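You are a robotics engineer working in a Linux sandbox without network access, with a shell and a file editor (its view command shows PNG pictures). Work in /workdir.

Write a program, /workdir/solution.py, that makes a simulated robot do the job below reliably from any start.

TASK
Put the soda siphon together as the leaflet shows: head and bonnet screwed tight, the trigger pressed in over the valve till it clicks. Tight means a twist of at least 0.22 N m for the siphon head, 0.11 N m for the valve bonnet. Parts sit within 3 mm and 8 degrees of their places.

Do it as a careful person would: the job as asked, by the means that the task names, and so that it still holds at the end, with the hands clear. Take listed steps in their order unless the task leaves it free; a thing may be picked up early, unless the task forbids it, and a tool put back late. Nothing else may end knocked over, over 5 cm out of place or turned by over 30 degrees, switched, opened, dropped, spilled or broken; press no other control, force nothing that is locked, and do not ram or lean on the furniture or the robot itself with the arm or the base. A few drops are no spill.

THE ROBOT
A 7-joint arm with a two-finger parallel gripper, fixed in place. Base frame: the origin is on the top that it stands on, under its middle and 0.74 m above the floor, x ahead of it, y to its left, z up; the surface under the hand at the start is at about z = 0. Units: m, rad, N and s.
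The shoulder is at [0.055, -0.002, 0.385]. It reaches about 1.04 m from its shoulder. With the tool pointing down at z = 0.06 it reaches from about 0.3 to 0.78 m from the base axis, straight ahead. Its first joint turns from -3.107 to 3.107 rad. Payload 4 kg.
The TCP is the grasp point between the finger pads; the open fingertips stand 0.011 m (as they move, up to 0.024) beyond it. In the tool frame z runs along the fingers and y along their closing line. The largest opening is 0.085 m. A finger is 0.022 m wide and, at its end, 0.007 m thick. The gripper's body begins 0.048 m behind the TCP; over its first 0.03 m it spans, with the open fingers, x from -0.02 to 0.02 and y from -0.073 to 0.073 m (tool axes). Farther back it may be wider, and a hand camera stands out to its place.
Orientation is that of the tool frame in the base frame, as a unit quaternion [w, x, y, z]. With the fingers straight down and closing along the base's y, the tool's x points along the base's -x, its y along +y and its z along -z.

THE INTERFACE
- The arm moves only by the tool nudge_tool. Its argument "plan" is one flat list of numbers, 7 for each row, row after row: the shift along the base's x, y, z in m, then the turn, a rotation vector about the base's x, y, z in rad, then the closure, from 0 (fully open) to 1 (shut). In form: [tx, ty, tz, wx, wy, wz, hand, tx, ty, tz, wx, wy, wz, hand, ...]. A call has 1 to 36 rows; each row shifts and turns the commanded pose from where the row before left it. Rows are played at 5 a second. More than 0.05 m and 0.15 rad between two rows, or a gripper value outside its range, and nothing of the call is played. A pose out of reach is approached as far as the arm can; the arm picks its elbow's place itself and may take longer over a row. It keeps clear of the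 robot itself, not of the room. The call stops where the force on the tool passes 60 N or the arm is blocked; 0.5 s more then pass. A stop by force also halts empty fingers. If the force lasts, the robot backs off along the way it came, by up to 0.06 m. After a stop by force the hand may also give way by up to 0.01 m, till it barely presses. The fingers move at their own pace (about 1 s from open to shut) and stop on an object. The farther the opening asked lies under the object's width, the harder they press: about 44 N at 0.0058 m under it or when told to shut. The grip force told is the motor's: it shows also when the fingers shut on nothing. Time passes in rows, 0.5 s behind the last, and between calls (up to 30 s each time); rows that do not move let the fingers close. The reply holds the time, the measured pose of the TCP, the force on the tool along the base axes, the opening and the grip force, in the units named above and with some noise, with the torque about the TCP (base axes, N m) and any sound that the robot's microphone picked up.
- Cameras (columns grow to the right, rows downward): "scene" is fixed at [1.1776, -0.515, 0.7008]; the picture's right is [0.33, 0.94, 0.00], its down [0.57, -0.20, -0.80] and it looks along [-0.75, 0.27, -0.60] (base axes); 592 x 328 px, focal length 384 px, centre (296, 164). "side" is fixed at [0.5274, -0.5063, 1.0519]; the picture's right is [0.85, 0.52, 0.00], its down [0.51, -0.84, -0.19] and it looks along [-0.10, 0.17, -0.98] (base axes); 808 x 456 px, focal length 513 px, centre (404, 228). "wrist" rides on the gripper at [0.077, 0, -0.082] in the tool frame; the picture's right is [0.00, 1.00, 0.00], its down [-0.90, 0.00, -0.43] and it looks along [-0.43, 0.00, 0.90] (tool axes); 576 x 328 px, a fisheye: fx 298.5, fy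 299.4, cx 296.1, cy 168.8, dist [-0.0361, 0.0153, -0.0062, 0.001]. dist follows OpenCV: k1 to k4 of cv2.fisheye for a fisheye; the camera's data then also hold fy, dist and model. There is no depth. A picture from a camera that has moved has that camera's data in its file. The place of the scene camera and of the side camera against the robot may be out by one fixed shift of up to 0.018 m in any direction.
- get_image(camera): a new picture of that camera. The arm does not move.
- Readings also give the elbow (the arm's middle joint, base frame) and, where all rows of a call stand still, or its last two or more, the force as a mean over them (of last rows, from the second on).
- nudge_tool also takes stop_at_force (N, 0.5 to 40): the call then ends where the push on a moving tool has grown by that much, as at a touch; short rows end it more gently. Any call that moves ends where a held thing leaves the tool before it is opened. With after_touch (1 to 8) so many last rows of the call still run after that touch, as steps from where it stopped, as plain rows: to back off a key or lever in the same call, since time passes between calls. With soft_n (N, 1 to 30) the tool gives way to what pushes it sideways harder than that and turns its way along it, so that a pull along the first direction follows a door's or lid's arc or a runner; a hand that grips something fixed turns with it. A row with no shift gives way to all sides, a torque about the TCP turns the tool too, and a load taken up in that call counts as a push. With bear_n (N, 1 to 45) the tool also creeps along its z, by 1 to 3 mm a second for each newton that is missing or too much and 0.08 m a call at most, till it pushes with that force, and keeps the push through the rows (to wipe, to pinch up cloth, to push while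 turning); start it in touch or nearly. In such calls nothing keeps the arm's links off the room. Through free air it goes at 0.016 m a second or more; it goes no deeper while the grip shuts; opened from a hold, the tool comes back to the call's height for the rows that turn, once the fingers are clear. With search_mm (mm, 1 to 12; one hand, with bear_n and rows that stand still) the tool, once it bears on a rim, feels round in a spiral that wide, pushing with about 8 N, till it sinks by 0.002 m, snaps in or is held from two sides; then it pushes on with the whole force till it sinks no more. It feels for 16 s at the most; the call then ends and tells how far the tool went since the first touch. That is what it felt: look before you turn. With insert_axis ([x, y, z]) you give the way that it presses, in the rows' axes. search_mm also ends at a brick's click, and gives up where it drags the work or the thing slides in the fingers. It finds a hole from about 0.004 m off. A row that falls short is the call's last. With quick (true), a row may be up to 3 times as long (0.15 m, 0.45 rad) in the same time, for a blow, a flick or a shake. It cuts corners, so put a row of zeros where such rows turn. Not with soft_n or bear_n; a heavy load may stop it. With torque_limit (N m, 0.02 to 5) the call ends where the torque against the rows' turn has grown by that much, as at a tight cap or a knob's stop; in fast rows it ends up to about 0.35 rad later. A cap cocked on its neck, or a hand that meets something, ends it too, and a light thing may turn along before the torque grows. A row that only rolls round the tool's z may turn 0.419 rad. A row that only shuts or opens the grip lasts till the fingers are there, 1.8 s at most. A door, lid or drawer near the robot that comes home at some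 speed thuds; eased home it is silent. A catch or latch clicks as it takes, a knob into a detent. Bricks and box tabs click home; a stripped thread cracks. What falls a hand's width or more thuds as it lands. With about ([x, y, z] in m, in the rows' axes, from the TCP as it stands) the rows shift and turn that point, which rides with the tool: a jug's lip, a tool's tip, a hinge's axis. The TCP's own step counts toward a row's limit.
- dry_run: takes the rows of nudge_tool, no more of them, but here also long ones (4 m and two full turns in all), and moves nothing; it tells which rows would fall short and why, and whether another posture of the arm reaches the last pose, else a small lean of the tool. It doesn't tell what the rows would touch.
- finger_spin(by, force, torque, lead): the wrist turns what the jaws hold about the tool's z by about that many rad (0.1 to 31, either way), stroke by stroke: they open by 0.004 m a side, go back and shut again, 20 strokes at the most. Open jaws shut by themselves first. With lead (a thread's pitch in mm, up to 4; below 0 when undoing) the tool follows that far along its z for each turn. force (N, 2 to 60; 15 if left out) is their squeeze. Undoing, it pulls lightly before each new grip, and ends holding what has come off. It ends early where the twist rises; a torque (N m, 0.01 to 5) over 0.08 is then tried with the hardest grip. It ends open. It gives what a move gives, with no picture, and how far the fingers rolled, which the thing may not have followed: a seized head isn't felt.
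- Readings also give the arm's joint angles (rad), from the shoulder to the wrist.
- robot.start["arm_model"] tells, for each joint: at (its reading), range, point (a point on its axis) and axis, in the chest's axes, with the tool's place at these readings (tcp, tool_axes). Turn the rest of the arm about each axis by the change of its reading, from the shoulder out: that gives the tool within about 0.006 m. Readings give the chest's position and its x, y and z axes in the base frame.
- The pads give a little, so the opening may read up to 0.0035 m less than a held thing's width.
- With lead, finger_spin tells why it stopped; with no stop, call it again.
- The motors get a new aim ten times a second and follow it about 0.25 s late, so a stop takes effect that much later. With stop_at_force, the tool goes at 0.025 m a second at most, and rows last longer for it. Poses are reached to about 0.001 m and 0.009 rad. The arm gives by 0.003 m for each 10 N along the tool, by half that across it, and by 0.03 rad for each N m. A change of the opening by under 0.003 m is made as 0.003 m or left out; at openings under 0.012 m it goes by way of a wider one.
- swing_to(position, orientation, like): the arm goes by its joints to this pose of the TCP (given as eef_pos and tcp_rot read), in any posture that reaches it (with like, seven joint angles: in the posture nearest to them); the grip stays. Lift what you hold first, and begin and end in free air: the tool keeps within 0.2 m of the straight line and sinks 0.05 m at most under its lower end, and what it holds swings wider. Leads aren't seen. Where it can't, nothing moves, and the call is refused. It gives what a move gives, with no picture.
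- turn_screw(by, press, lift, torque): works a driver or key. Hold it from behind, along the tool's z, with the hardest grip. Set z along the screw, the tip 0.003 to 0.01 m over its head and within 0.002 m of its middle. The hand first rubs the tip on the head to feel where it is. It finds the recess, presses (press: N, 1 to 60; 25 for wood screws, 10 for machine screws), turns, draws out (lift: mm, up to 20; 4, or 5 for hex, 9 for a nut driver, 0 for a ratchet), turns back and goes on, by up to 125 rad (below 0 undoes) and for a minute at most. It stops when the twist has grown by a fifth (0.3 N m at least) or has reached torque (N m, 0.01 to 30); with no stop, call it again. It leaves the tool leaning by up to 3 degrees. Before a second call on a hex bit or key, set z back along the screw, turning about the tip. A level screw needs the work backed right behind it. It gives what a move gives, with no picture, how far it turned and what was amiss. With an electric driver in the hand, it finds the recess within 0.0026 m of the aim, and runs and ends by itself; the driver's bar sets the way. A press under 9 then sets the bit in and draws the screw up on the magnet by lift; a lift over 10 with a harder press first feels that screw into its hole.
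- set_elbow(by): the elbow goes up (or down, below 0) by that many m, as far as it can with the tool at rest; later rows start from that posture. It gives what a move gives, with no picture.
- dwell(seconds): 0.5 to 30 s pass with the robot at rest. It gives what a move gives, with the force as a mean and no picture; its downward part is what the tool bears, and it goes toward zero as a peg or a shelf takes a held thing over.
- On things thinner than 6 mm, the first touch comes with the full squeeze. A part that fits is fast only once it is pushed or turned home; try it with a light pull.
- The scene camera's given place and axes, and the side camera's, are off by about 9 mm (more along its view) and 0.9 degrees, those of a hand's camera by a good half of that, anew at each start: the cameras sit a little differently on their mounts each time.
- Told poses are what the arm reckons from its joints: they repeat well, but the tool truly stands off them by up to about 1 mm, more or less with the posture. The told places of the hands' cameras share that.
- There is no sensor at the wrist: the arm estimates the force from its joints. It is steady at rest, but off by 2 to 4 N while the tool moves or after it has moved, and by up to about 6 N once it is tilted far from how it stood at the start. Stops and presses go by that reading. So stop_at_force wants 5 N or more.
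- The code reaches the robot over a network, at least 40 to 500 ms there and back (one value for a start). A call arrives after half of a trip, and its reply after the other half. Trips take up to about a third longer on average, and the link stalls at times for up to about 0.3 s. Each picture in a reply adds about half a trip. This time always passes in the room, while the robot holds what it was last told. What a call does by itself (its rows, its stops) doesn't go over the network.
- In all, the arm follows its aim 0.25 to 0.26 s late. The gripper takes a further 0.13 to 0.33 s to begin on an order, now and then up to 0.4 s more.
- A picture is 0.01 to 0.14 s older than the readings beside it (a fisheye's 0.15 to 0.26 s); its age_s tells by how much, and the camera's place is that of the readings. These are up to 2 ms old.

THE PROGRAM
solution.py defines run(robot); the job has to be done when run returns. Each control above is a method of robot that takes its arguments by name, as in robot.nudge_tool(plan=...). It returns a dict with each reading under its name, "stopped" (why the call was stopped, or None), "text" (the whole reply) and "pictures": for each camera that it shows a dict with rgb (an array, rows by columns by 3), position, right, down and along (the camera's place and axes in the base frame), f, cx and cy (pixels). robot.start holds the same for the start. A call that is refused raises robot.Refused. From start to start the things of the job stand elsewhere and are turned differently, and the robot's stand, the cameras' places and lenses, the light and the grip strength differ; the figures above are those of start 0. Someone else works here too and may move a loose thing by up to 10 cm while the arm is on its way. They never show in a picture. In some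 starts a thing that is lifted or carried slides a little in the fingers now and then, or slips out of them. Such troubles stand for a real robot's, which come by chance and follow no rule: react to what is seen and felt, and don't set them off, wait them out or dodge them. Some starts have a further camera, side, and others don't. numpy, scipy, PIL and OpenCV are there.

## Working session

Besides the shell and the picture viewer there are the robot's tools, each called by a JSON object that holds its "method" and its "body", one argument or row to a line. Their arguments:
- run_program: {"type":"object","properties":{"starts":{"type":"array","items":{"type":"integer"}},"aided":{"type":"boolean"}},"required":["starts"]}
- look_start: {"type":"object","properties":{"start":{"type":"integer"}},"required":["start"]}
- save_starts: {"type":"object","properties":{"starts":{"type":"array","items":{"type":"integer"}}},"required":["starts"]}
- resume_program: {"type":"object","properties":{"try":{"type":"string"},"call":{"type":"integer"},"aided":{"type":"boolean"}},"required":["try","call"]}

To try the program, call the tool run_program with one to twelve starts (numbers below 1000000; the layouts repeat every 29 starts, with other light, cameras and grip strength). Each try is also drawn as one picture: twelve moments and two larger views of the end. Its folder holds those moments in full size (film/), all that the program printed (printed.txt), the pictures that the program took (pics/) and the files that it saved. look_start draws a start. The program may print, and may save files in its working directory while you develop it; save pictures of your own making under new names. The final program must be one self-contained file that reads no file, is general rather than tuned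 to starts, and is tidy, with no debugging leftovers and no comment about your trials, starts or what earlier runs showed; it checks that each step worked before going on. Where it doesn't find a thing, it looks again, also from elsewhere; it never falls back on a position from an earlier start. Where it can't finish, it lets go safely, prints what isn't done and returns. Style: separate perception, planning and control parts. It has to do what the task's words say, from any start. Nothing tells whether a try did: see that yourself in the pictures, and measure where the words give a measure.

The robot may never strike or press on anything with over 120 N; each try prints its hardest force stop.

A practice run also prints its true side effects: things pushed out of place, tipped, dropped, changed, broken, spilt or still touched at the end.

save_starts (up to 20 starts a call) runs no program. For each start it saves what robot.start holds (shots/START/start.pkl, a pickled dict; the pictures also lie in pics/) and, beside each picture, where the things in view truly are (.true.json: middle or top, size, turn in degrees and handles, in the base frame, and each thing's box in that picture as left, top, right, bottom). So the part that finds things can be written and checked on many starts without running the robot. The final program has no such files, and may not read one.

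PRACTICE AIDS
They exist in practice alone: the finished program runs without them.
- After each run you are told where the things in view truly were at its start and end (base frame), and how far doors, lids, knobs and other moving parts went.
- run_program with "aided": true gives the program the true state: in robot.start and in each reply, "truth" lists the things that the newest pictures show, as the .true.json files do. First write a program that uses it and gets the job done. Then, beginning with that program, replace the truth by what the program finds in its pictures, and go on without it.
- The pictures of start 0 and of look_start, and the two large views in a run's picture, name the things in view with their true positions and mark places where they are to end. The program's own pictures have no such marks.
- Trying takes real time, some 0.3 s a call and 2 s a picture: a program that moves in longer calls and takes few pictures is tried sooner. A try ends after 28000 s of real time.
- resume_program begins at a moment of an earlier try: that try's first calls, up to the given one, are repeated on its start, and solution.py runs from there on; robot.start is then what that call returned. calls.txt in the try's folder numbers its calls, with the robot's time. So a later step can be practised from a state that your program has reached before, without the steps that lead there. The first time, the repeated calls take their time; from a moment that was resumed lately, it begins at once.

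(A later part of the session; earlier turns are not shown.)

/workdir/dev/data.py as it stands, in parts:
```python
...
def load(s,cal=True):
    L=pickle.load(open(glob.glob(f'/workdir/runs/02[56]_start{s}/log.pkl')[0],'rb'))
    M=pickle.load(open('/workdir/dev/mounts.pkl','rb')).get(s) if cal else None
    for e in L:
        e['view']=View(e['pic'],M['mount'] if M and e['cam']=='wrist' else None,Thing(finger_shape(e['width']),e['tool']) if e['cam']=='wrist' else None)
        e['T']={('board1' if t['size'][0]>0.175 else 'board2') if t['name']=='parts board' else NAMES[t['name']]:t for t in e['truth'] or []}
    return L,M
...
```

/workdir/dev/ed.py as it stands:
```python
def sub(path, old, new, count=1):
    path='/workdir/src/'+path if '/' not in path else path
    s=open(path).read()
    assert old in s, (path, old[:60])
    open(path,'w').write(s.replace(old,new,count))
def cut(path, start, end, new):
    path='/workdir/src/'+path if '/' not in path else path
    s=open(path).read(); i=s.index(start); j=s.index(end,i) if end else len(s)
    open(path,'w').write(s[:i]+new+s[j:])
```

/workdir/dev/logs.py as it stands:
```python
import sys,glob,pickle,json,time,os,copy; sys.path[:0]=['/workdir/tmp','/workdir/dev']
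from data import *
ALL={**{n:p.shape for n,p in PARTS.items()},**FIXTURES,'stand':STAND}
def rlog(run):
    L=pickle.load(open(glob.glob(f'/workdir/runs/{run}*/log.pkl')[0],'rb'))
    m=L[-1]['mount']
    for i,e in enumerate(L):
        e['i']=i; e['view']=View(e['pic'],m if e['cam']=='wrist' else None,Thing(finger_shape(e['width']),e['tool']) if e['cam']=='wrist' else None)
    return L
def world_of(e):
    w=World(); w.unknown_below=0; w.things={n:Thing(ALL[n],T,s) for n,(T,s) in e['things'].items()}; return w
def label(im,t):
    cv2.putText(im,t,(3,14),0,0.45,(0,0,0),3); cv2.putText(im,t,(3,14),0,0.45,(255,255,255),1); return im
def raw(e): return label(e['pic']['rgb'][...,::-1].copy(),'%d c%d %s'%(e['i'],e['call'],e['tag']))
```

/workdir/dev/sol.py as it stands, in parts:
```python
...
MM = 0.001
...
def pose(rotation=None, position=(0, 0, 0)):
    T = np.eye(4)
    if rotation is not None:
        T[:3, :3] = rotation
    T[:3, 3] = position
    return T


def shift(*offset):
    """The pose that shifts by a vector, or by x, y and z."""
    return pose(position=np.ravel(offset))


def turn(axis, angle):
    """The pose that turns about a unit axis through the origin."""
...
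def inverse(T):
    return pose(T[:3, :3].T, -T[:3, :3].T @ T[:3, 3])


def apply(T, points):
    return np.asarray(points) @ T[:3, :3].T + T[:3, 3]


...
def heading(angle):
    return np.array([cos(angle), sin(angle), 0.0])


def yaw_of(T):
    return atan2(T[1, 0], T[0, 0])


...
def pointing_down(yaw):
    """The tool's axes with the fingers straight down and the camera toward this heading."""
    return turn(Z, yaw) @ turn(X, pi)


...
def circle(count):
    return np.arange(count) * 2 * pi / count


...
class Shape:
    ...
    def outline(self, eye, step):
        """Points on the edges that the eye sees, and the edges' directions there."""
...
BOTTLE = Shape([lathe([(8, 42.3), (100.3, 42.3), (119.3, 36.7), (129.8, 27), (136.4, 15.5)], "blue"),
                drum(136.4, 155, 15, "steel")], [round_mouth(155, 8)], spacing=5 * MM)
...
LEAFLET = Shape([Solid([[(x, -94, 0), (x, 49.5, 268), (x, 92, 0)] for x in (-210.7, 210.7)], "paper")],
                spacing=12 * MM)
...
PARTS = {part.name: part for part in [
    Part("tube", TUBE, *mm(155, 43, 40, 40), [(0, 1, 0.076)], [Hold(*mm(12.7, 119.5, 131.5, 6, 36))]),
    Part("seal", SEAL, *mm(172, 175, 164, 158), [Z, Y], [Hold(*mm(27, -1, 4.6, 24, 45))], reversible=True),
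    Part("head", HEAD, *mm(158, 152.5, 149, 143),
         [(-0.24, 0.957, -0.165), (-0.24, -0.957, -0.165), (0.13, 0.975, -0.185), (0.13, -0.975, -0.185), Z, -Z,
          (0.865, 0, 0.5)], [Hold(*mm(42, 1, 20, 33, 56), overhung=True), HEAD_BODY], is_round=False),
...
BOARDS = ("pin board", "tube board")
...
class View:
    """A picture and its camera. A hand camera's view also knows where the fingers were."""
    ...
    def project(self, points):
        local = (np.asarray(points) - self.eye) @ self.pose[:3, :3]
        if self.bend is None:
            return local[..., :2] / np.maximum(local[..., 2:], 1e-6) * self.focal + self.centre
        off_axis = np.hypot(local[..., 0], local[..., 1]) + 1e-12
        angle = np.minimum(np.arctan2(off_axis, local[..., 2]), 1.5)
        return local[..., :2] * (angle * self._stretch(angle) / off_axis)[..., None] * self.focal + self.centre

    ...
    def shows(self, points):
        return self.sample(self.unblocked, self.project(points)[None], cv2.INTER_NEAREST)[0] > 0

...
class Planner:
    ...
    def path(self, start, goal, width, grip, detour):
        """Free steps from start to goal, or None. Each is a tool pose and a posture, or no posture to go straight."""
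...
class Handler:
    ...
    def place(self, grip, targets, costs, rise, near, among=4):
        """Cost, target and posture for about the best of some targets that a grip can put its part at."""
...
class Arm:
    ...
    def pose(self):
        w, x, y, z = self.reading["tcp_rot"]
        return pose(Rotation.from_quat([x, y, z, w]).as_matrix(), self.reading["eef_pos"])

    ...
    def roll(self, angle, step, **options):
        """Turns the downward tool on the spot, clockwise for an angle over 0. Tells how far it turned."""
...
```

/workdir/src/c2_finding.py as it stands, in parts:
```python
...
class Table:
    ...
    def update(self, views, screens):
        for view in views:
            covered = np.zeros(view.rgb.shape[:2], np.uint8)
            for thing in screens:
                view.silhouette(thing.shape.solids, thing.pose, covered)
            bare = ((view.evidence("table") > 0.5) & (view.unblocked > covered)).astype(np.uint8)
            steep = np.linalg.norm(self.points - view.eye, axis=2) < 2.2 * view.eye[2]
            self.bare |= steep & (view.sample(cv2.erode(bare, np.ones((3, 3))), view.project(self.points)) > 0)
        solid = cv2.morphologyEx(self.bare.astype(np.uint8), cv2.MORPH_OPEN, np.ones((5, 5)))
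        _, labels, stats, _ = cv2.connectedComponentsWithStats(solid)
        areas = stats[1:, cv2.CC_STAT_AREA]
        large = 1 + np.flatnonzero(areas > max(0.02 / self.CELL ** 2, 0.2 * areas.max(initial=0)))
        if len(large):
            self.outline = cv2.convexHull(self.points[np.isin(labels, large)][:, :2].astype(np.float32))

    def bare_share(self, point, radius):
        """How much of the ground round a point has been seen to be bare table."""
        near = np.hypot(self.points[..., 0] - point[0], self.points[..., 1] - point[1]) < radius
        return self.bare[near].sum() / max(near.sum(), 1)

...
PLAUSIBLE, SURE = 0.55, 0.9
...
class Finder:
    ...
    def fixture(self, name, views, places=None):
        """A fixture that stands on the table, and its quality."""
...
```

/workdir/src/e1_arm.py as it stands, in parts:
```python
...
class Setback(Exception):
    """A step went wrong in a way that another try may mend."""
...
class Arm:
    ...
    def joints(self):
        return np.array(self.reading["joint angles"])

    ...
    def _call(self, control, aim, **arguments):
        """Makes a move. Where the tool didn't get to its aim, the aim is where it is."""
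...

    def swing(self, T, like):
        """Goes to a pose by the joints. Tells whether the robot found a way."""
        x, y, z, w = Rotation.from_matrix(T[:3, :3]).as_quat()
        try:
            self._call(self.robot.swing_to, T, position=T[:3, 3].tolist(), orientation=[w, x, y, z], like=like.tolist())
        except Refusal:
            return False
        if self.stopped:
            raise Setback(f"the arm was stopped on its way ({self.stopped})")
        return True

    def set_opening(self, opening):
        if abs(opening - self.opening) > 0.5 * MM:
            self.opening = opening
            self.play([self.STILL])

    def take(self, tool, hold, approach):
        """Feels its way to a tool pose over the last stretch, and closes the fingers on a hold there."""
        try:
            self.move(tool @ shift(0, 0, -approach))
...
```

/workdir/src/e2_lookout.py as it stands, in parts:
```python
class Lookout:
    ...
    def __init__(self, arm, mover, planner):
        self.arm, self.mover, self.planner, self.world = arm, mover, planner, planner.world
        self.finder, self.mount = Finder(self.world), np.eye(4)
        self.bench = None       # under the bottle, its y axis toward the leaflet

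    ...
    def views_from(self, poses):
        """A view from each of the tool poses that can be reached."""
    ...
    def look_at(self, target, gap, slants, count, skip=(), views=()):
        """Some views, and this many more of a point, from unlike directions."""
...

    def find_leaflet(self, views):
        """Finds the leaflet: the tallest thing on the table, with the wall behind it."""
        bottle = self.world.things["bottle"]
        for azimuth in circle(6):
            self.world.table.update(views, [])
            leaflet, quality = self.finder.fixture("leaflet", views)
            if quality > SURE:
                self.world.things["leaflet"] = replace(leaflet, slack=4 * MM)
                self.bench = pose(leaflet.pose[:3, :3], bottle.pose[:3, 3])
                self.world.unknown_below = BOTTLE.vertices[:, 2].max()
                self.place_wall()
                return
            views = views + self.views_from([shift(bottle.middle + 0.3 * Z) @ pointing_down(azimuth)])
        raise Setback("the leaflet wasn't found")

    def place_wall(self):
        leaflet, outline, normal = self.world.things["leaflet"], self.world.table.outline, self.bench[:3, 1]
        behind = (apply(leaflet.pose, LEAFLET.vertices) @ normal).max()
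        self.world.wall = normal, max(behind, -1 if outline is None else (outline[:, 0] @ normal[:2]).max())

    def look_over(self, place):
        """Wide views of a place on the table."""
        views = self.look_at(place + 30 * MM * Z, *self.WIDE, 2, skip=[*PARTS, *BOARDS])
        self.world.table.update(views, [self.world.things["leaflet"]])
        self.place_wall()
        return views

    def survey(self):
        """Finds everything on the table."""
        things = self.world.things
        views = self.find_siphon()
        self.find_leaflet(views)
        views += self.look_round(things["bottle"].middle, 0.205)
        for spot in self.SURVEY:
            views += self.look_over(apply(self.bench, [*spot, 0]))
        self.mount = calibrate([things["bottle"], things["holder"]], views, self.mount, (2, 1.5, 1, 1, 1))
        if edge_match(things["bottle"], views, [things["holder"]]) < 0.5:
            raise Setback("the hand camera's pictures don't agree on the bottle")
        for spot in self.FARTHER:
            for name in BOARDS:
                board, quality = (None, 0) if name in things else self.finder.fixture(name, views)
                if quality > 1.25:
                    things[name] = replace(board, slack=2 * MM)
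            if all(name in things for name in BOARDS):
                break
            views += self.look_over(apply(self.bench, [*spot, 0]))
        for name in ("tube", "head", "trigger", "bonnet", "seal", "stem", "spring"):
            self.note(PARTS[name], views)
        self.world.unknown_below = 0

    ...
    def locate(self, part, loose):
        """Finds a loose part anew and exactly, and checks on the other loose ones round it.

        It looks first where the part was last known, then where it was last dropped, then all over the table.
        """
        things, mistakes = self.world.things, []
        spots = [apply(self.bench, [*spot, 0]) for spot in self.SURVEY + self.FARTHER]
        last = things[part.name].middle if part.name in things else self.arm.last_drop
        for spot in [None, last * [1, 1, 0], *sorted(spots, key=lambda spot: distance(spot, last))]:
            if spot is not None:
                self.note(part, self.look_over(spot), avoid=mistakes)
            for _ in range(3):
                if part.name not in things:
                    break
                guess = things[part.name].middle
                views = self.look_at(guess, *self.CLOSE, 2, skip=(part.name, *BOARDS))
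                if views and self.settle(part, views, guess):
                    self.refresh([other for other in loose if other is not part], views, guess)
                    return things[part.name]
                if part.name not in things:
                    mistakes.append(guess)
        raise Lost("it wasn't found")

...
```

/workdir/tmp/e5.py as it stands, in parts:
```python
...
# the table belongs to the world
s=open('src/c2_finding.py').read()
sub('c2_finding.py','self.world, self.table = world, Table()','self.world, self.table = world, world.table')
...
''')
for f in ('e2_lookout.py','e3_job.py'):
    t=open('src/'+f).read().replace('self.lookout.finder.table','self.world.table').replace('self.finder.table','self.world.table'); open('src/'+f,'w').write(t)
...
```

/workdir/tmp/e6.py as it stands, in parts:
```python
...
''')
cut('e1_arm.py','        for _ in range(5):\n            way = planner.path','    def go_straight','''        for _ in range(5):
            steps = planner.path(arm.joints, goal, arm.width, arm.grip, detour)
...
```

View /workdir/tmp/m1.png

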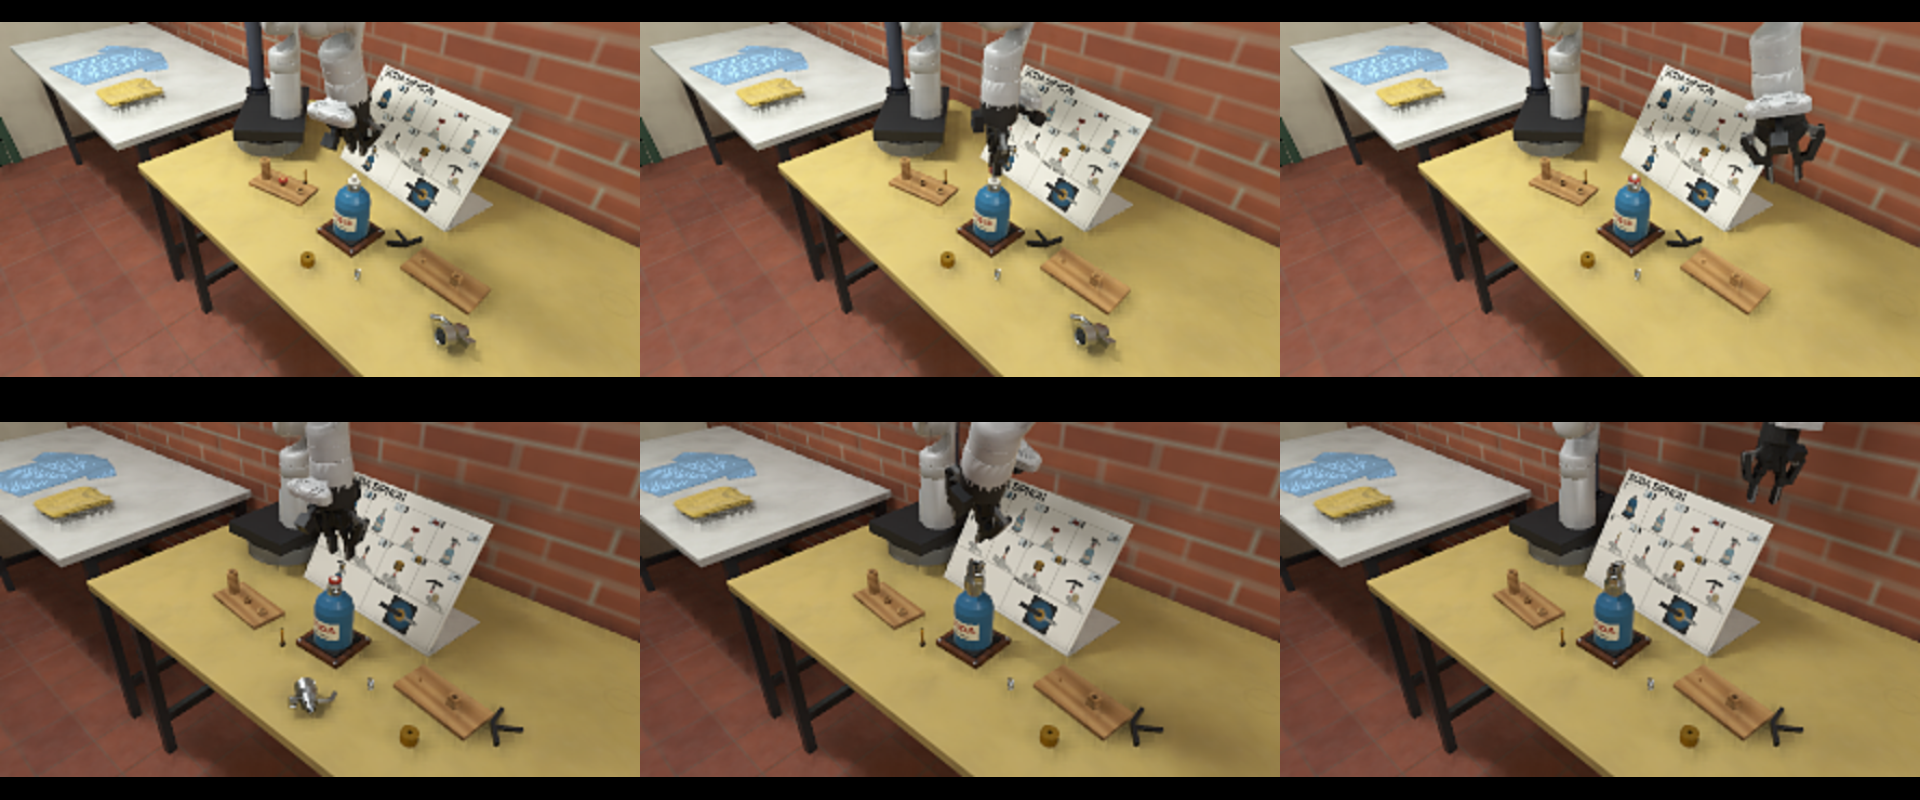

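```bash
cd /workdir && ls runs/*/pics/000_side.png | tr '\n' ' ' | cut -c1-1500; cat > tmp/w1.py <<'E'
import sys; sys.path[:0]=['dev','tmp']
from logs import *
best=[]
for run in open('tmp/rl.txt').read().split():
    L=pickle.load(open(f'runs/{run}/log.pkl','rb'))
    n,o=L[-1]['wall']
    for e in L:
        if e['cam']!='wrist': continue
        v=View(e['pic']); t=np.cross(n,Z); base=v.eye-(v.eye@n-o)*n
        P=np.array([base*[1,1,0]+s*t+h*Z-0.05*n for s in np.linspace(-.6,.6,13) for h in (0.45,0.55,0.65)])
        loc=(P-v.eye)@v.pose[:3,2]
        best.append(((v.shows(P)&(loc>0)).sum(),run,e['call'],e['pic']['rgb']))
best.sort(key=lambda b:-b[0]); print([b[:3] for b in best[:9]])
ims=[label(b[3][...,::-1].copy(),'%s %d'%b[1:3]) for b in best[:6]]
s=cv2.resize(cv2.imread('runs/031_start7/pics/000_side.png'),(576,328)); sc=cv2.resize(cv2.imread('runs/031_start7/pics/000_scene.png'),(576,328)); s2=cv2.resize(cv2.imread('runs/031_start18/pics/000_scene.png'),(576,328))
cv2.imwrite('tmp/m1.png',np.vstack([np.hstack(ims[:3]),np.hstack(ims[3:]),np.hstack([s,sc,s2])]))
E
python tmp/w1.py
```

```text
runs/027_start8/pics/000_side.png runs/028_start0/pics/000_side.png runs/028_start1/pics/000_side.png runs/028_start2/pics/000_side.png runs/029_start1/pics/000_side.png runs/029_start2/pics/000_side.png runs/029_start3/pics/000_side.png runs/029_start4/pics/000_side.png runs/029_start5/pics/000_side.png runs/029_start6/pics/000_side.png runs/030_start1/pics/000_side.png runs/030_start10/pics/000_side.png runs/030_start11/pics/000_side.png runs/030_start12/pics/000_side.png runs/030_start2/pics/000_side.png runs/030_start4/pics/000_side.png runs/030_start7/pics/000_side.png runs/030_start9/pics/000_side.png runs/031_start13/pics/000_side.png runs/031_start14/pics/000_side.png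 runs/031_start15/pics/000_side.png runs/031_start16/pics/000_side.png runs/031_start17/pics/000_side.png runs/031_start18/pics/000_side.png runs/031_start19/pics/000_side.png runs/031_start7/pics/000_side.png 
[(np.int64(38), '031_start16', 311), (np.int64(38), '031_start16', 313), (np.int64(29), '030_start1', 245), (np.int64(25), '030_start11', 318), (np.int64(25), '030_start11', 320), (np.int64(21), '031_start13', 113), (np.int64(17), '031_start18', 419), (np.int64(11), '031_start19', 470), (np.int64(4), '031_start15', 376)]
```

View /workdir/tmp/m1.png

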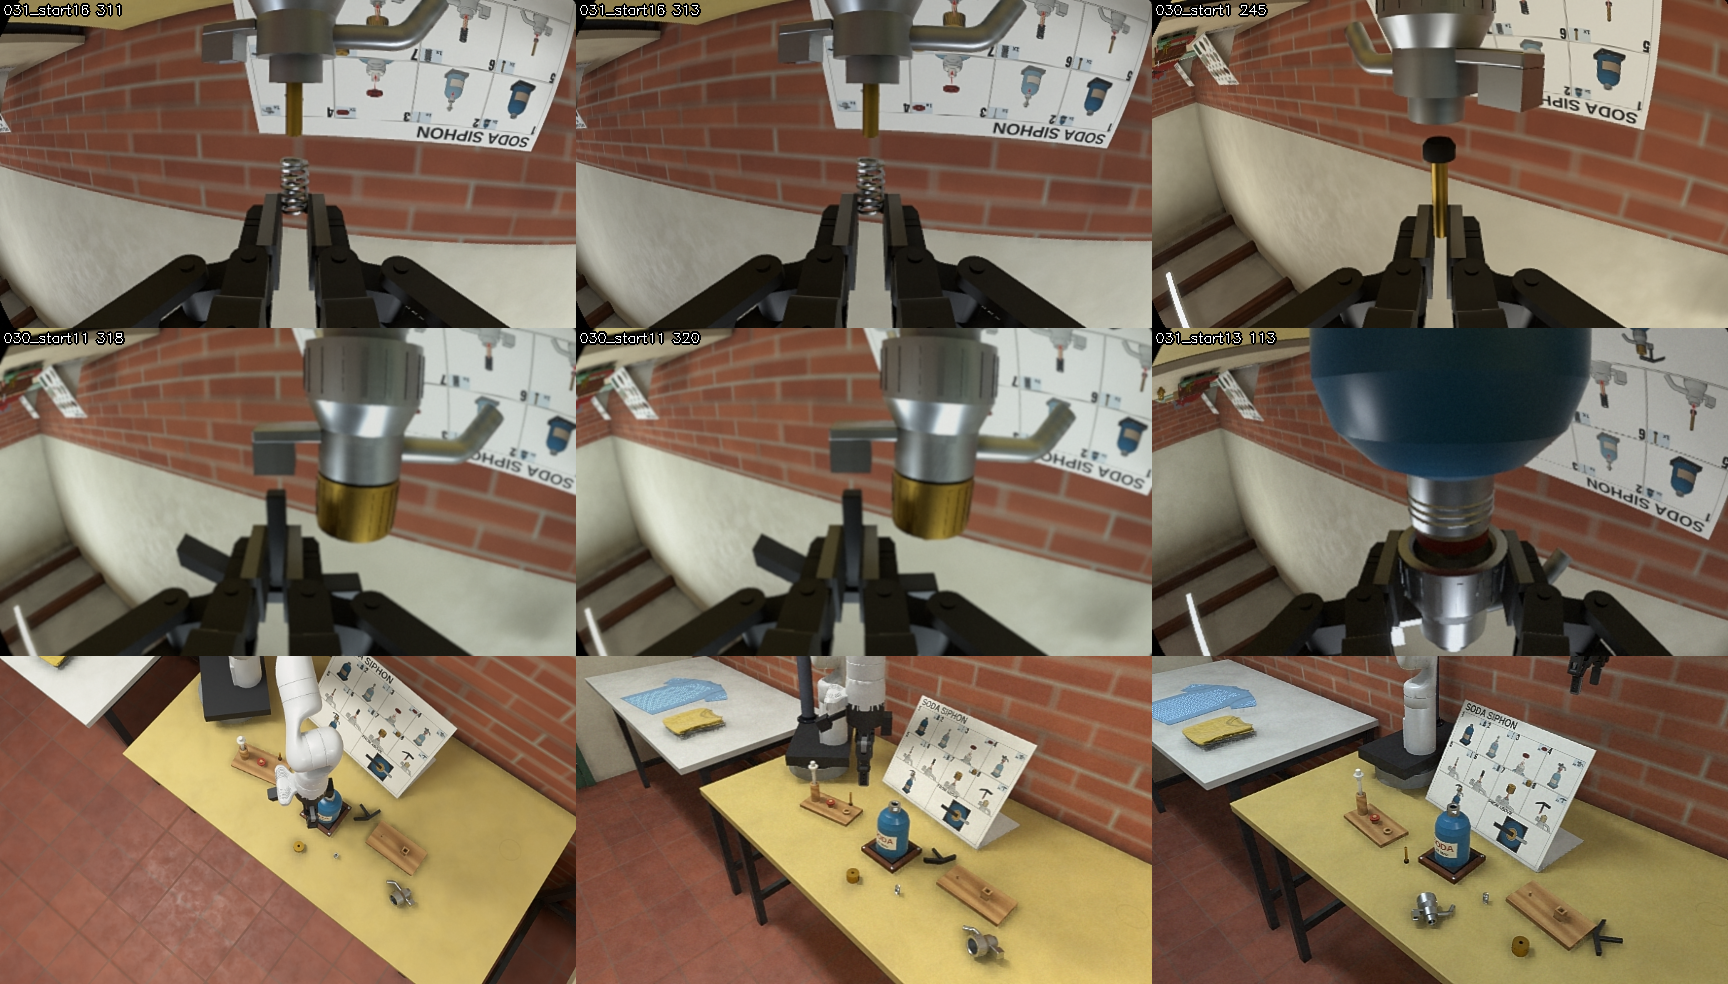

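```bash
cd /workdir && cat > tmp/w2.py <<'E'
import sys; sys.path[:0]=['dev','tmp']
from logs import *
ims=[]
for run in open('tmp/rl.txt').read().split():
    L=pickle.load(open(f'runs/{run}/log.pkl','rb')); e=L[-1]
    n,o=e['wall']; B=e['bench']; w=world_of(e)
    out=apply(inverse(B),np.c_[e['outline'][:,0],np.zeros(len(e['outline']))])
    e0=[x for x in L if x['tag'].startswith('locate')][0]
    print(run,'wall %.3f / %.3f'%(o-B[:3,3]@n,e0['wall'][1]-B[:3,3]@n),'leaflet',apply(inverse(B),w.things['leaflet'].pose[:3,3]),'table x %.2f..%.2f y %.3f..%.3f'%(out[:,0].min(),out[:,0].max(),out[:,1].min(),out[:,1].max()),'base',apply(inverse(B),np.zeros(3)))
    if run in('031_start7','031_start18'):
        for cam in('scene','side'):
            j=json.load(open(f'runs/{run}/pics/000_{cam}.json')); j['rgb']=cv2.imread(f'runs/{run}/pics/000_{cam}.png')[...,::-1]
            v=View(j); im=v.rgb[...,::-1].copy()
            for y,c in((o-B[:3,3]@n,(255,0,255)),(o-B[:3,3]@n-0.1,(255,0,0))):
                for p in v.project(apply(B,np.array([[x,y,0] for x in np.linspace(-1,1,100)]))): cv2.circle(im,tuple(int(a) for a in p),1,c,-1)
            ims.append(cv2.resize(im,(808,456)))
cv2.imwrite('tmp/m1.png',np.vstack([np.hstack(ims[:2]),np.hstack(ims[2:])]))
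E
python tmp/w2.py
```

```text
030_start1 wall 0.487 / 0.422 leaflet [ 0.12  0.28 -0.  ] table x -0.65..0.65 y -0.374..0.487 base [-0.49  0.17 -0.  ]
030_start10 wall 0.435 / 0.435 leaflet [ 0.09  0.26 -0.  ] table x -0.66..0.69 y -0.319..0.435 base [-0.36  0.29 -0.  ]
030_start11 wall 0.408 / 0.408 leaflet [ 0.02  0.28 -0.  ] table x -0.67..0.69 y -0.326..0.408 base [-0.38  0.19 -0.  ]
030_start12 wall 0.572 / 0.572 leaflet [-0.15  0.28 -0.  ] table x -0.70..0.67 y -0.370..0.572 base [ 0.5  0.3 -0. ]
030_start2 wall 0.456 / 0.456 leaflet [ 0.07  0.27 -0.  ] table x -0.65..0.65 y -0.247..0.456 base [-0.55  0.14 -0.  ]
030_start4 wall 0.458 / 0.458 leaflet [ 0.09  0.28 -0.  ] table x -0.66..0.68 y -0.312..0.458 base [-0.47  0.3  -0.  ]
030_start7 wall 0.542 / 0.535 leaflet [-0.08  0.29 -0.  ] table x -0.73..0.66 y -0.469..0.542 base [-0.51  0.07 -0.  ]
030_start9 wall 0.445 / 0.445 leaflet [ 0.1   0.27 -0.  ] table x -0.65..0.66 y -0.271..0.445 base [-0.39  0.26 -0.  ]
031_start13 wall 0.446 / 0.446 leaflet [ 0.1   0.28 -0.  ] table x -0.68..0.72 y -0.363..0.446 base [-0.38  0.34 -0.  ]
031_start14 wall 0.536 / 0.536 leaflet [ 0.11  0.3  -0.  ] table x -0.66..0.70 y -0.365..0.536 base [-0.46  0.24 -0.  ]
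031_start15 wall 0.612 / 0.612 leaflet [-0.09  0.26  0.  ] table x -0.66..0.65 y -0.428..0.612 base [-0.55  0.08 -0.  ]
031_start16 wall 0.489 / 0.489 leaflet [-0.1   0.23 -0.  ] table x -0.64..0.65 y -0.283..0.489 base [-0.5   0.06 -0.  ]
031_start17 wall 0.462 / 0.447 leaflet [ 0.02  0.28 -0.  ] table x -0.65..0.65 y -0.253..0.462 base [-0.5  0.2 -0. ]
031_start18 wall 0.536 / 0.526 leaflet [-0.05  0.22 -0.  ] table x -0.69..0.67 y -0.324..0.536 base [-0.43  0.19 -0.  ]
031_start19 wall 0.443 / 0.400 leaflet [-0.06  0.22 -0.  ] table x -0.68..0.72 y -0.372..0.443 base [-0.46  0.25 -0.  ]
031_start7 wall 0.542 / 0.533 leaflet [-0.08  0.29 -0.  ] table x -0.71..0.66 y -0.402..0.542 base [-0.51  0.07 -0.  ]
```

View /workdir/tmp/m1.png

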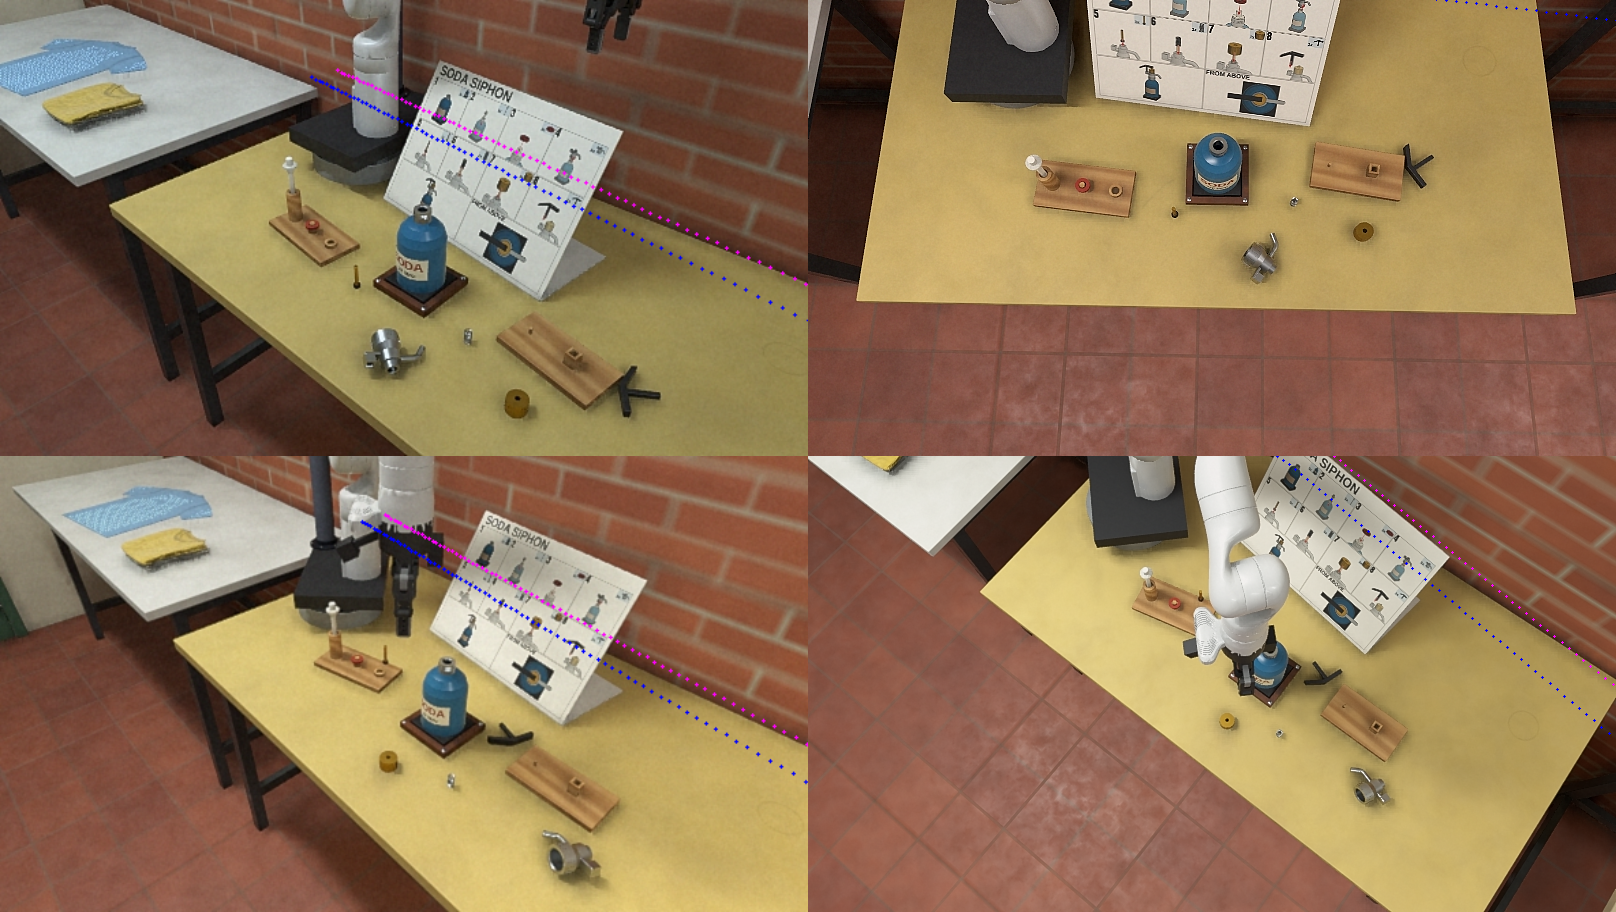

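```bash
cd /workdir && cat > tmp/w3.py <<'E'
import sys; sys.path[:0]=['dev','tmp']
from logs import *
np.set_printoptions(precision=1)
def angles(out,n0):
    P=out[:,0].astype(float); a0=atan2(n0[1],n0[0]); A=a0+np.radians(np.arange(-25,25.1,0.5))
    N=np.c_[np.cos(A),np.sin(A)]; D=P@N.T; S=P@(N[:,::-1]*[1,-1]).T
    width=np.ptp(D,axis=0); area=width*np.ptp(S,axis=0)
    near=np.exp(-(D-D.min(0))/0.008); L=np.linalg.norm(P-np.roll(P,1,axis=0),axis=1)
    front=(L[:,None]*np.minimum(near,np.roll(near,1,axis=0))).sum(0)
    return np.degrees(A[[width.argmin(),area.argmin(),front.argmax()]]-a0),width[front.argmax()],D.max(0)[front.argmax()],N[front.argmax()]
for run in open('tmp/rl.txt').read().split():
    L=pickle.load(open(f'runs/{run}/log.pkl','rb')); e=L[-1]
    n,o=e['wall']; B=e['bench']; w=world_of(e)
    h=np.degrees((yaw_of(w.things['holder'].pose)-atan2(n[1],n[0])+pi/4)%(pi/2)-pi/4)
    E=[x for x in L if x['wall'] is not None]
    e0=[x for x in L if x['tag'].startswith('locate')][0]
    print(run,'holder %.1f'%h,*['| %s w%.2f back %.3f'%(r[0],r[1],r[2]-B[:2,3]@r[3]) for r in (angles(x['outline'],n) for x in (E[0],e0,e))],'leaf back %.3f'%((apply(w.things['leaflet'].pose,LEAFLET.vertices)[:,:2]-B[:2,3])@angles(e['outline'],n)[3]).max())
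E
python tmp/w3.py
```

```text
030_start1 holder -2.8 | [-1.5 -2.5 -3. ] w0.69 back 0.448 | [-2.  -2.5 -3. ] w0.69 back 0.448 | [-2.  -2.5  6.5] w0.89 back 0.554 leaf back 0.379
030_start10 holder -7.7 | [-7.5 -7.5 -7.5] w0.69 back 0.448 | [-7.5 -7.5 -7.5] w0.69 back 0.448 | [-7.5 -7.5 -7.5] w0.69 back 0.448 leaf back 0.391
030_start11 holder -7.7 | [-7. -7. -8.] w0.70 back 0.459 | [-7.  -7.5 -7.5] w0.70 back 0.454 | [-7.5 -7.5 -7.5] w0.71 back 0.454 leaf back 0.397
030_start12 holder 12.2 | [12.5 12.5 12.5] w0.70 back 0.457 | [12. 12. 12.] w0.70 back 0.457 | [12. 12. 12.] w0.70 back 0.457 leaf back 0.439
030_start2 holder -0.3 | [-0.5 -0.5 -0.5] w0.70 back 0.455 | [-0.5 -0.5 -0.5] w0.70 back 0.455 | [-0.5 -0.5 -0.5] w0.70 back 0.455 leaf back 0.365
030_start4 holder -6.6 | [-6. -6. -7.] w0.70 back 0.453 | [-6.  -6.  -6.5] w0.69 back 0.449 | [-6.  -6.  -6.5] w0.69 back 0.449 leaf back 0.399
030_start7 holder 7.9 | [8. 8. 8.] w0.70 back 0.457 | [8.  8.  7.5] w0.71 back 0.461 | [ 8.   8.  21.5] w0.96 back 0.600 leaf back 0.461
030_start9 holder -2.9 | [-2.  -2.5 -3. ] w0.70 back 0.452 | [-1.5 -2.5 -3. ] w0.70 back 0.457 | [-1.5 -2.5 -3. ] w0.70 back 0.457 leaf back 0.380
031_start13 holder -13.6 | [ -8.5 -13.5 -13.5] w0.69 back 0.454 | [-13.  -13.  -13.5] w0.70 back 0.454 | [-13.  -13.  -13.5] w0.70 back 0.454 leaf back 0.432
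031_start14 holder -11.9 | [-12. -12. -12.] w0.70 back 0.456 | [-12.  -12.  -11.5] w0.70 back 0.458 | [-12.  -12.  -11.5] w0.70 back 0.458 leaf back 0.444
031_start15 holder 18.0 | [23.5 18.  18. ] w0.69 back 0.445 | [22.5 18.  18. ] w0.69 back 0.445 | [22.5 18.  18. ] w0.69 back 0.445 leaf back 0.429
031_start16 holder 3.7 | [4.5 4.  3.5] w0.70 back 0.458 | [4.  4.  3.5] w0.70 back 0.458 | [4. 4. 4.] w0.70 back 0.454 leaf back 0.347
031_start17 holder -0.9 | [-0.5 -1.  -1. ] w0.69 back 0.450 | [-1. -1. -1.] w0.70 back 0.455 | [-0.5 -1.  -0.5] w0.71 back 0.461 leaf back 0.369
031_start18 holder 7.2 | [8. 8. 7.] w0.70 back 0.453 | [7.5 7.5 7.5] w0.69 back 0.449 | [7.  7.  5.5] w0.74 back 0.480 leaf back 0.334
031_start19 holder -12.7 | [-12.5 -12.5 -13. ] w0.70 back 0.459 | [-12.5 -12.5 -12.5] w0.70 back 0.459 | [ -4.5 -12.5 -19.5] w0.85 back 0.529 leaf back 0.344
031_start7 holder 7.9 | [9. 9. 8.] w0.70 back 0.456 | [9.  9.  7.5] w0.71 back 0.460 | [ 8.5  7.5 14.5] w0.84 back 0.531 leaf back 0.441
```

```bash
cd /workdir && PYTHONPATH=dev python - <<'E'
from ed import *
sub('c2_finding.py','''view.project(self.points)) > 0)
        solid =''','''view.project(self.points)) > 0)

    def trace(self):
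        """Draws the outline round what has been seen of the table."""
        solid =''')
sub('c2_finding.py','''    def bare_share(self, point, radius):''','''    def side_toward(self, direction):
        """The outward normal of that side of the table which faces most nearly in a direction."""
        angle = radians(cv2.minAreaRect(self.outline)[2])
        return max((heading(angle + quarter) for quarter in circle(4)), key=lambda normal: normal @ direction)

    def bare_share(self, point, radius):''')
cut('e2_lookout.py','    def find_leaflet(self, views):','    def survey(self):','''    def find_leaflet(self, views):
        """Finds the leaflet: the tallest thing on the table, with the wall behind it."""
        bottle, table = self.world.things["bottle"], self.world.table
        for azimuth in circle(6):
            table.update(views, [])
            table.trace()
            leaflet, quality = self.finder.fixture("leaflet", views)
            if quality > SURE and table.outline is not None:
                self.world.things["leaflet"] = replace(leaflet, slack=4 * MM)
                self.world.unknown_below = BOTTLE.vertices[:, 2].max()
                self.place_wall()
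                return
            views = views + self.views_from([shift(bottle.middle + 0.3 * Z) @ pointing_down(azimuth)])
        raise Setback("the leaflet wasn't found")

    def place_wall(self):
        """Puts the wall along the table's edge behind the leaflet."""
        things, table = self.world.things, self.world.table
        table.trace()
        normal = table.side_toward(things["leaflet"].pose[:3, 1])
        ground = np.vstack([table.outline[:, 0], apply(things["leaflet"].pose, LEAFLET.vertices)[:, :2]])
        self.world.wall = normal, (ground @ normal[:2]).max()
        self.bench = shift(things["bottle"].pose[:3, 3]) @ turn(Z, atan2(-normal[0], normal[1]))

    def spots(self, offsets):
        """Places on the table at some offsets from the bottle, but for those at the robot's foot."""
        places = (apply(self.bench, [*offset, 0]) for offset in offsets)
        return [place for place in places if hypot(*place[:2]) > 0.2]

    def look_over(self, place):
        """Wide views of a place on the table."""
        views = self.look_at(place + 30 * MM * Z, *self.WIDE, 2, skip=[*PARTS, *BOARDS])
        self.world.table.update(views, [self.world.things["leaflet"]])
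        return views

''')
sub('e2_lookout.py','''        for spot in self.SURVEY:
            views += self.look_over(apply(self.bench, [*spot, 0]))
''','''        for spot in self.spots(self.SURVEY):
            views += self.look_over(spot)
        self.place_wall()
''')
sub('e2_lookout.py','''        for spot in self.FARTHER:''','''        for spot in self.spots(self.FARTHER):''')
sub('e2_lookout.py','''            views += self.look_over(apply(self.bench, [*spot, 0]))
''','''            views += self.look_over(spot)
''')
sub('e2_lookout.py','''        spots = [apply(self.bench, [*spot, 0]) for spot in self.SURVEY + self.FARTHER]
''','''        spots = self.spots(self.SURVEY + self.FARTHER)
''')
sub('e2_lookout.py','its y axis toward the leaflet','its y axis toward the wall')
cut('e1_arm.py','    def swing(self, T, like):','    def set_opening(','''    def swing(self, T, like):
        """Goes to a pose by the joints. Tells whether the robot found a way. Where it is stopped, it goes back."""
        def go(goal, joints):
            x, y, z, w = Rotation.from_matrix(goal[:3, :3]).as_quat()
            self._call(self.robot.swing_to, goal, position=goal[:3, 3].tolist(), orientation=[w, x, y, z],
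                       like=joints.tolist())

        start = self.pose, self.joints
        try:
            go(T, like)
        except Refusal:
            return False
        reason = self.stopped
        if reason:
            go(*start)
            raise Setback(f"the arm was stopped on its way ({reason})")
        return True

''')
E
./build.sh dev/trace.py; cat tmp/p1.py tmp/p2.py tmp/par2.sh; cat tmp/truth.py dev/truth.py 2>/dev/null | head -60
```

```text
import sys; sys.path[:0]=['dev','tmp']
from data import *
BJ=json.load(open('dev/bottles.json'))
for p in PARTS.values():
    t0=time.time(); g=grips_of(p); 
def setup(s):
    st=TR.start(s); w=World(); w.unknown_below=0; kin=Kinematics(st); pl=Planner(kin,w); h=Handler(pl); T=TR.truth(s)
    bx,by,byaw=BJ[str(s)]; B=shift(bx,by,0)@turn(Z,radians(byaw))
    w.things['bottle']=Thing(BOTTLE,B); w.things['holder']=Thing(HOLDER,B); w.things['leaflet']=Thing(LEAFLET,B@shift(0,0.28,0),0.004); w.wall=(B[:3,1],B[:3,1]@B[:3,3]+0.45)
    for n,t in T.items():
        n=NAMES.get(n,n)
        if n in SH: P=tpose(n,t,SH[n]); w.things[n]=Thing(SH[n],shift(0,0,max(0,-SH[n].lowest(P)))@P)
        elif n!='bottle': P=tpose(n,t,FX[n]); P[2,3]=0; w.things[FN.get(n,n)]=Thing(FX[n],P)
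    return st,w,pl,h,B
if __name__=='__main__':
  for s in map(int,sys.argv[1].split(',')):
    st,w,pl,h,B=setup(s); q=pl.posture([shift(B[0,3],B[1,3],.3)@turn(X,pi)],np.array(st['joint angles']))[1]; out=[]
    for n,p in PARTS.items():
        t0=time.time(); S=B@shift(-.0318*(n=='trigger'),0,p.release); targets=[S@turn(Z,a) for a in (circle(24) if n!='trigger' else [0])]; rise=p.entry-p.release+.012
        if n in w.things:
            src=w.things[n].pose; tr=h.transfer(p,src,targets,0,rise,q); tag=''
            if not tr:
                tr=h.stopover(p,src,[apply(B,[x,-.13,0]) for x in (-.13,.13)],targets,rise,q); tag='*'
            out.append(f"{n[:4]}{tag} "+(f"a{np.degrees(tr.grip.style[0]):.0f} b{tr.grip.style[1]*1e3:.0f} t{np.degrees(pi-tilt_of(tr.source@tr.grip.tool)):.0f} g{tr.grip.cost:.1f} c{tr.cost:.1f}" if tr else 'NONE')+f' {time.time()-t0:.0f}s')
        w.things[n]=Thing(p.shape,B@shift(-.0318*(n=='trigger'),0,p.seat),0)
    print(s,' | '.join(out),flush=True)
import sys; sys.path[:0]=['dev','tmp']
from p1 import *
for s in map(int,sys.argv[1].split(',')):
    st,w,pl,h,B=setup(s); q=pl.posture([shift(B[0,3],B[1,3],.3)@turn(X,pi)],np.array(st['joint angles']))[1]; out=[]
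    w.table.outline=cv2.convexHull(apply(B,[(-.65,-.24,0),(.65,-.24,0),(.65,.48,0),(-.65,.48,0)])[:,:2].astype(np.float32))
    for n,p in PARTS.items():
        S=B@shift(-.0318*(n=='trigger'),0,p.release); targets=[S@turn(Z,a) for a in (circle(24) if n!='trigger' else [0])]; rise=p.entry-p.release+.012
        if n in w.things and 1:
            tr=h.transfer(p,w.things[n].pose,targets,0,rise,q)
            if tr:
                del w.things[n]; K=pl.kinematics; a=K.solve(shift(0,0,tr.lift)@tr.source@tr.grip.tool,tr.pick_posture); b=K.solve(shift(0,0,rise)@tr.target@tr.grip.tool,tr.place_posture)
                t0=time.time(); way=pl.path(a,b,tr.grip.hold.width,tr.grip,False); dt=time.time()-t0
                out.append(n[:4]+' '+(' '.join('%.0f%s'%(T[2,3]*100,'L'*(x is None)) for T,x in way) if way else 'NONE')+' %.0fs'%dt)
        w.things[n]=Thing(p.shape,B@shift(-.0318*(n=='trigger'),0,p.seat),0)
    print(s,' | '.join(out),flush=True)
#!/bin/bash
export OMP_NUM_THREADS=1; cd /workdir; s=$1; shift; (python $s $(seq -s, 0 14) "$@" > tmp/a.txt 2>&1 & python $s $(seq -s, 15 28) "$@" > tmp/b.txt 2>&1; wait); cat tmp/a.txt tmp/b.txt
import json,glob,pickle
def truth(s):
    th={}
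    for f in glob.glob(f'/workdir/shots/{s}/pics/*.true.json'):
        for t in json.load(open(f))['things']:
            n=t['name']
            if n=='parts board': n='board1' if t['size'][0]>0.175 else 'board2'
            th[n]=t
    return th
def start(s): return pickle.load(open(f'/workdir/shots/{s}/start.pkl','rb'))
```

```bash
cd /workdir && sed -n 74,84p runs/031_start19/trace.txt | cut -c1-200; grep -h SETBACK runs/03*/trace.txt | cut -d' ' -f3- | sort | uniq -c; grep -c "REFUSED swing" runs/03*/trace.txt | tr '\n' ' '; grep -B6 -A6 "closed to" runs/031_start15/trace.txt | cut -c1-200
```

```text
[311 821s] state_of head home
[319 844s] note stem q1.38 n2 err[-1.3 -0.1 -0.3] tilt 0/0
[319 844s] transfer stem a0 back0 up0 tilt0 g0.0 c1.8
[335 865s] SETBACK in pick no free way was found
[344 884s] note stem q1.43 n2 err[-1.4  0.3 -0.3] tilt 0/0
[344 884s] transfer stem a0 back0 up0 tilt0 g0.0 c1.9
[348 894s] go_straight REFUSED -> True
[349 894s] confirm q1.46 err[-1.1 -0.4 -0.2] tilt 0/0
[353 901s] pick w6.8 f36
[354 904s] go_straight REFUSED -> True
[358 912s] held stem moved [0.2 0.3 0. ] rot [-0.1 -0.9 -0. ] e0.65 err[-1.  -0.4 -0.4] tilt 1/0
      3 SETBACK in insert it slipped out of the fingers
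      1 SETBACK in insert no free way was found
      1 SETBACK in lay_down no free way was found
      8 SETBACK in locate it wasn't found
      2 SETBACK in pick it slipped out of the fingers
      1 SETBACK in pick no free way was found
      1 SETBACK in pick the fingers closed to 9.9 mm on it
runs/030_start1/trace.txt:20 runs/030_start10/trace.txt:0 runs/030_start11/trace.txt:0 runs/030_start12/trace.txt:3 runs/030_start2/trace.txt:0 runs/030_start4/trace.txt:0 runs/030_start7/trace.txt:0 runs/030_start9/trace.txt:0 runs/031_start13/trace.txt:0 runs/031_start14/trace.txt:0 runs/031_start15/trace.txt:0 runs/031_start16/trace.txt:0 runs/031_start17/trace.txt:0 runs/031_start18/trace.txt:5 runs/031_start19/trace.txt:1 runs/031_start7/trace.txt:0 [200 477s]     insert nudge bear_n=8,search=3 [ 498.3 -241.2  228.4] F [1.0, 0.7, 0.6] tz 0.13 w6.4 ['the tool went since the first touch: [-0.0005, -0.0005, -0.021]', 'stopped in row 10: it sank and 
[202 480s] insert z176.2
[209 496s] state_of stem home
[216 509s] note spring q1.40 n2 err[-1.4 -1.2 -0.3] tilt 0/0
[216 509s] transfer spring a0 back0 up0 tilt0 g0.0 c0.4
[221 516s] confirm q1.46 err[-1.5 -0.3 -0.3] tilt 0/0
[226 526s] SETBACK in pick the fingers closed to 9.9 mm on it
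[235 543s] note spring q1.41 n2 err[-0.8 -0.7 -0.3] tilt 0/0
[235 543s] note spring q1.17 n1 err[ 1.7 -3.7 -6.2] tilt 90/0
[243 558s] note spring q1.45 n2 err[-1.1 -0.8 -0.3] tilt 0/0
[243 558s] transfer spring a0 back0 up0 tilt0 g0.0 c0.4
[247 563s] confirm q1.43 err[-1.2 -0.4 -0.3] tilt 0/0
[251 571s] pick w11.6 f18
```

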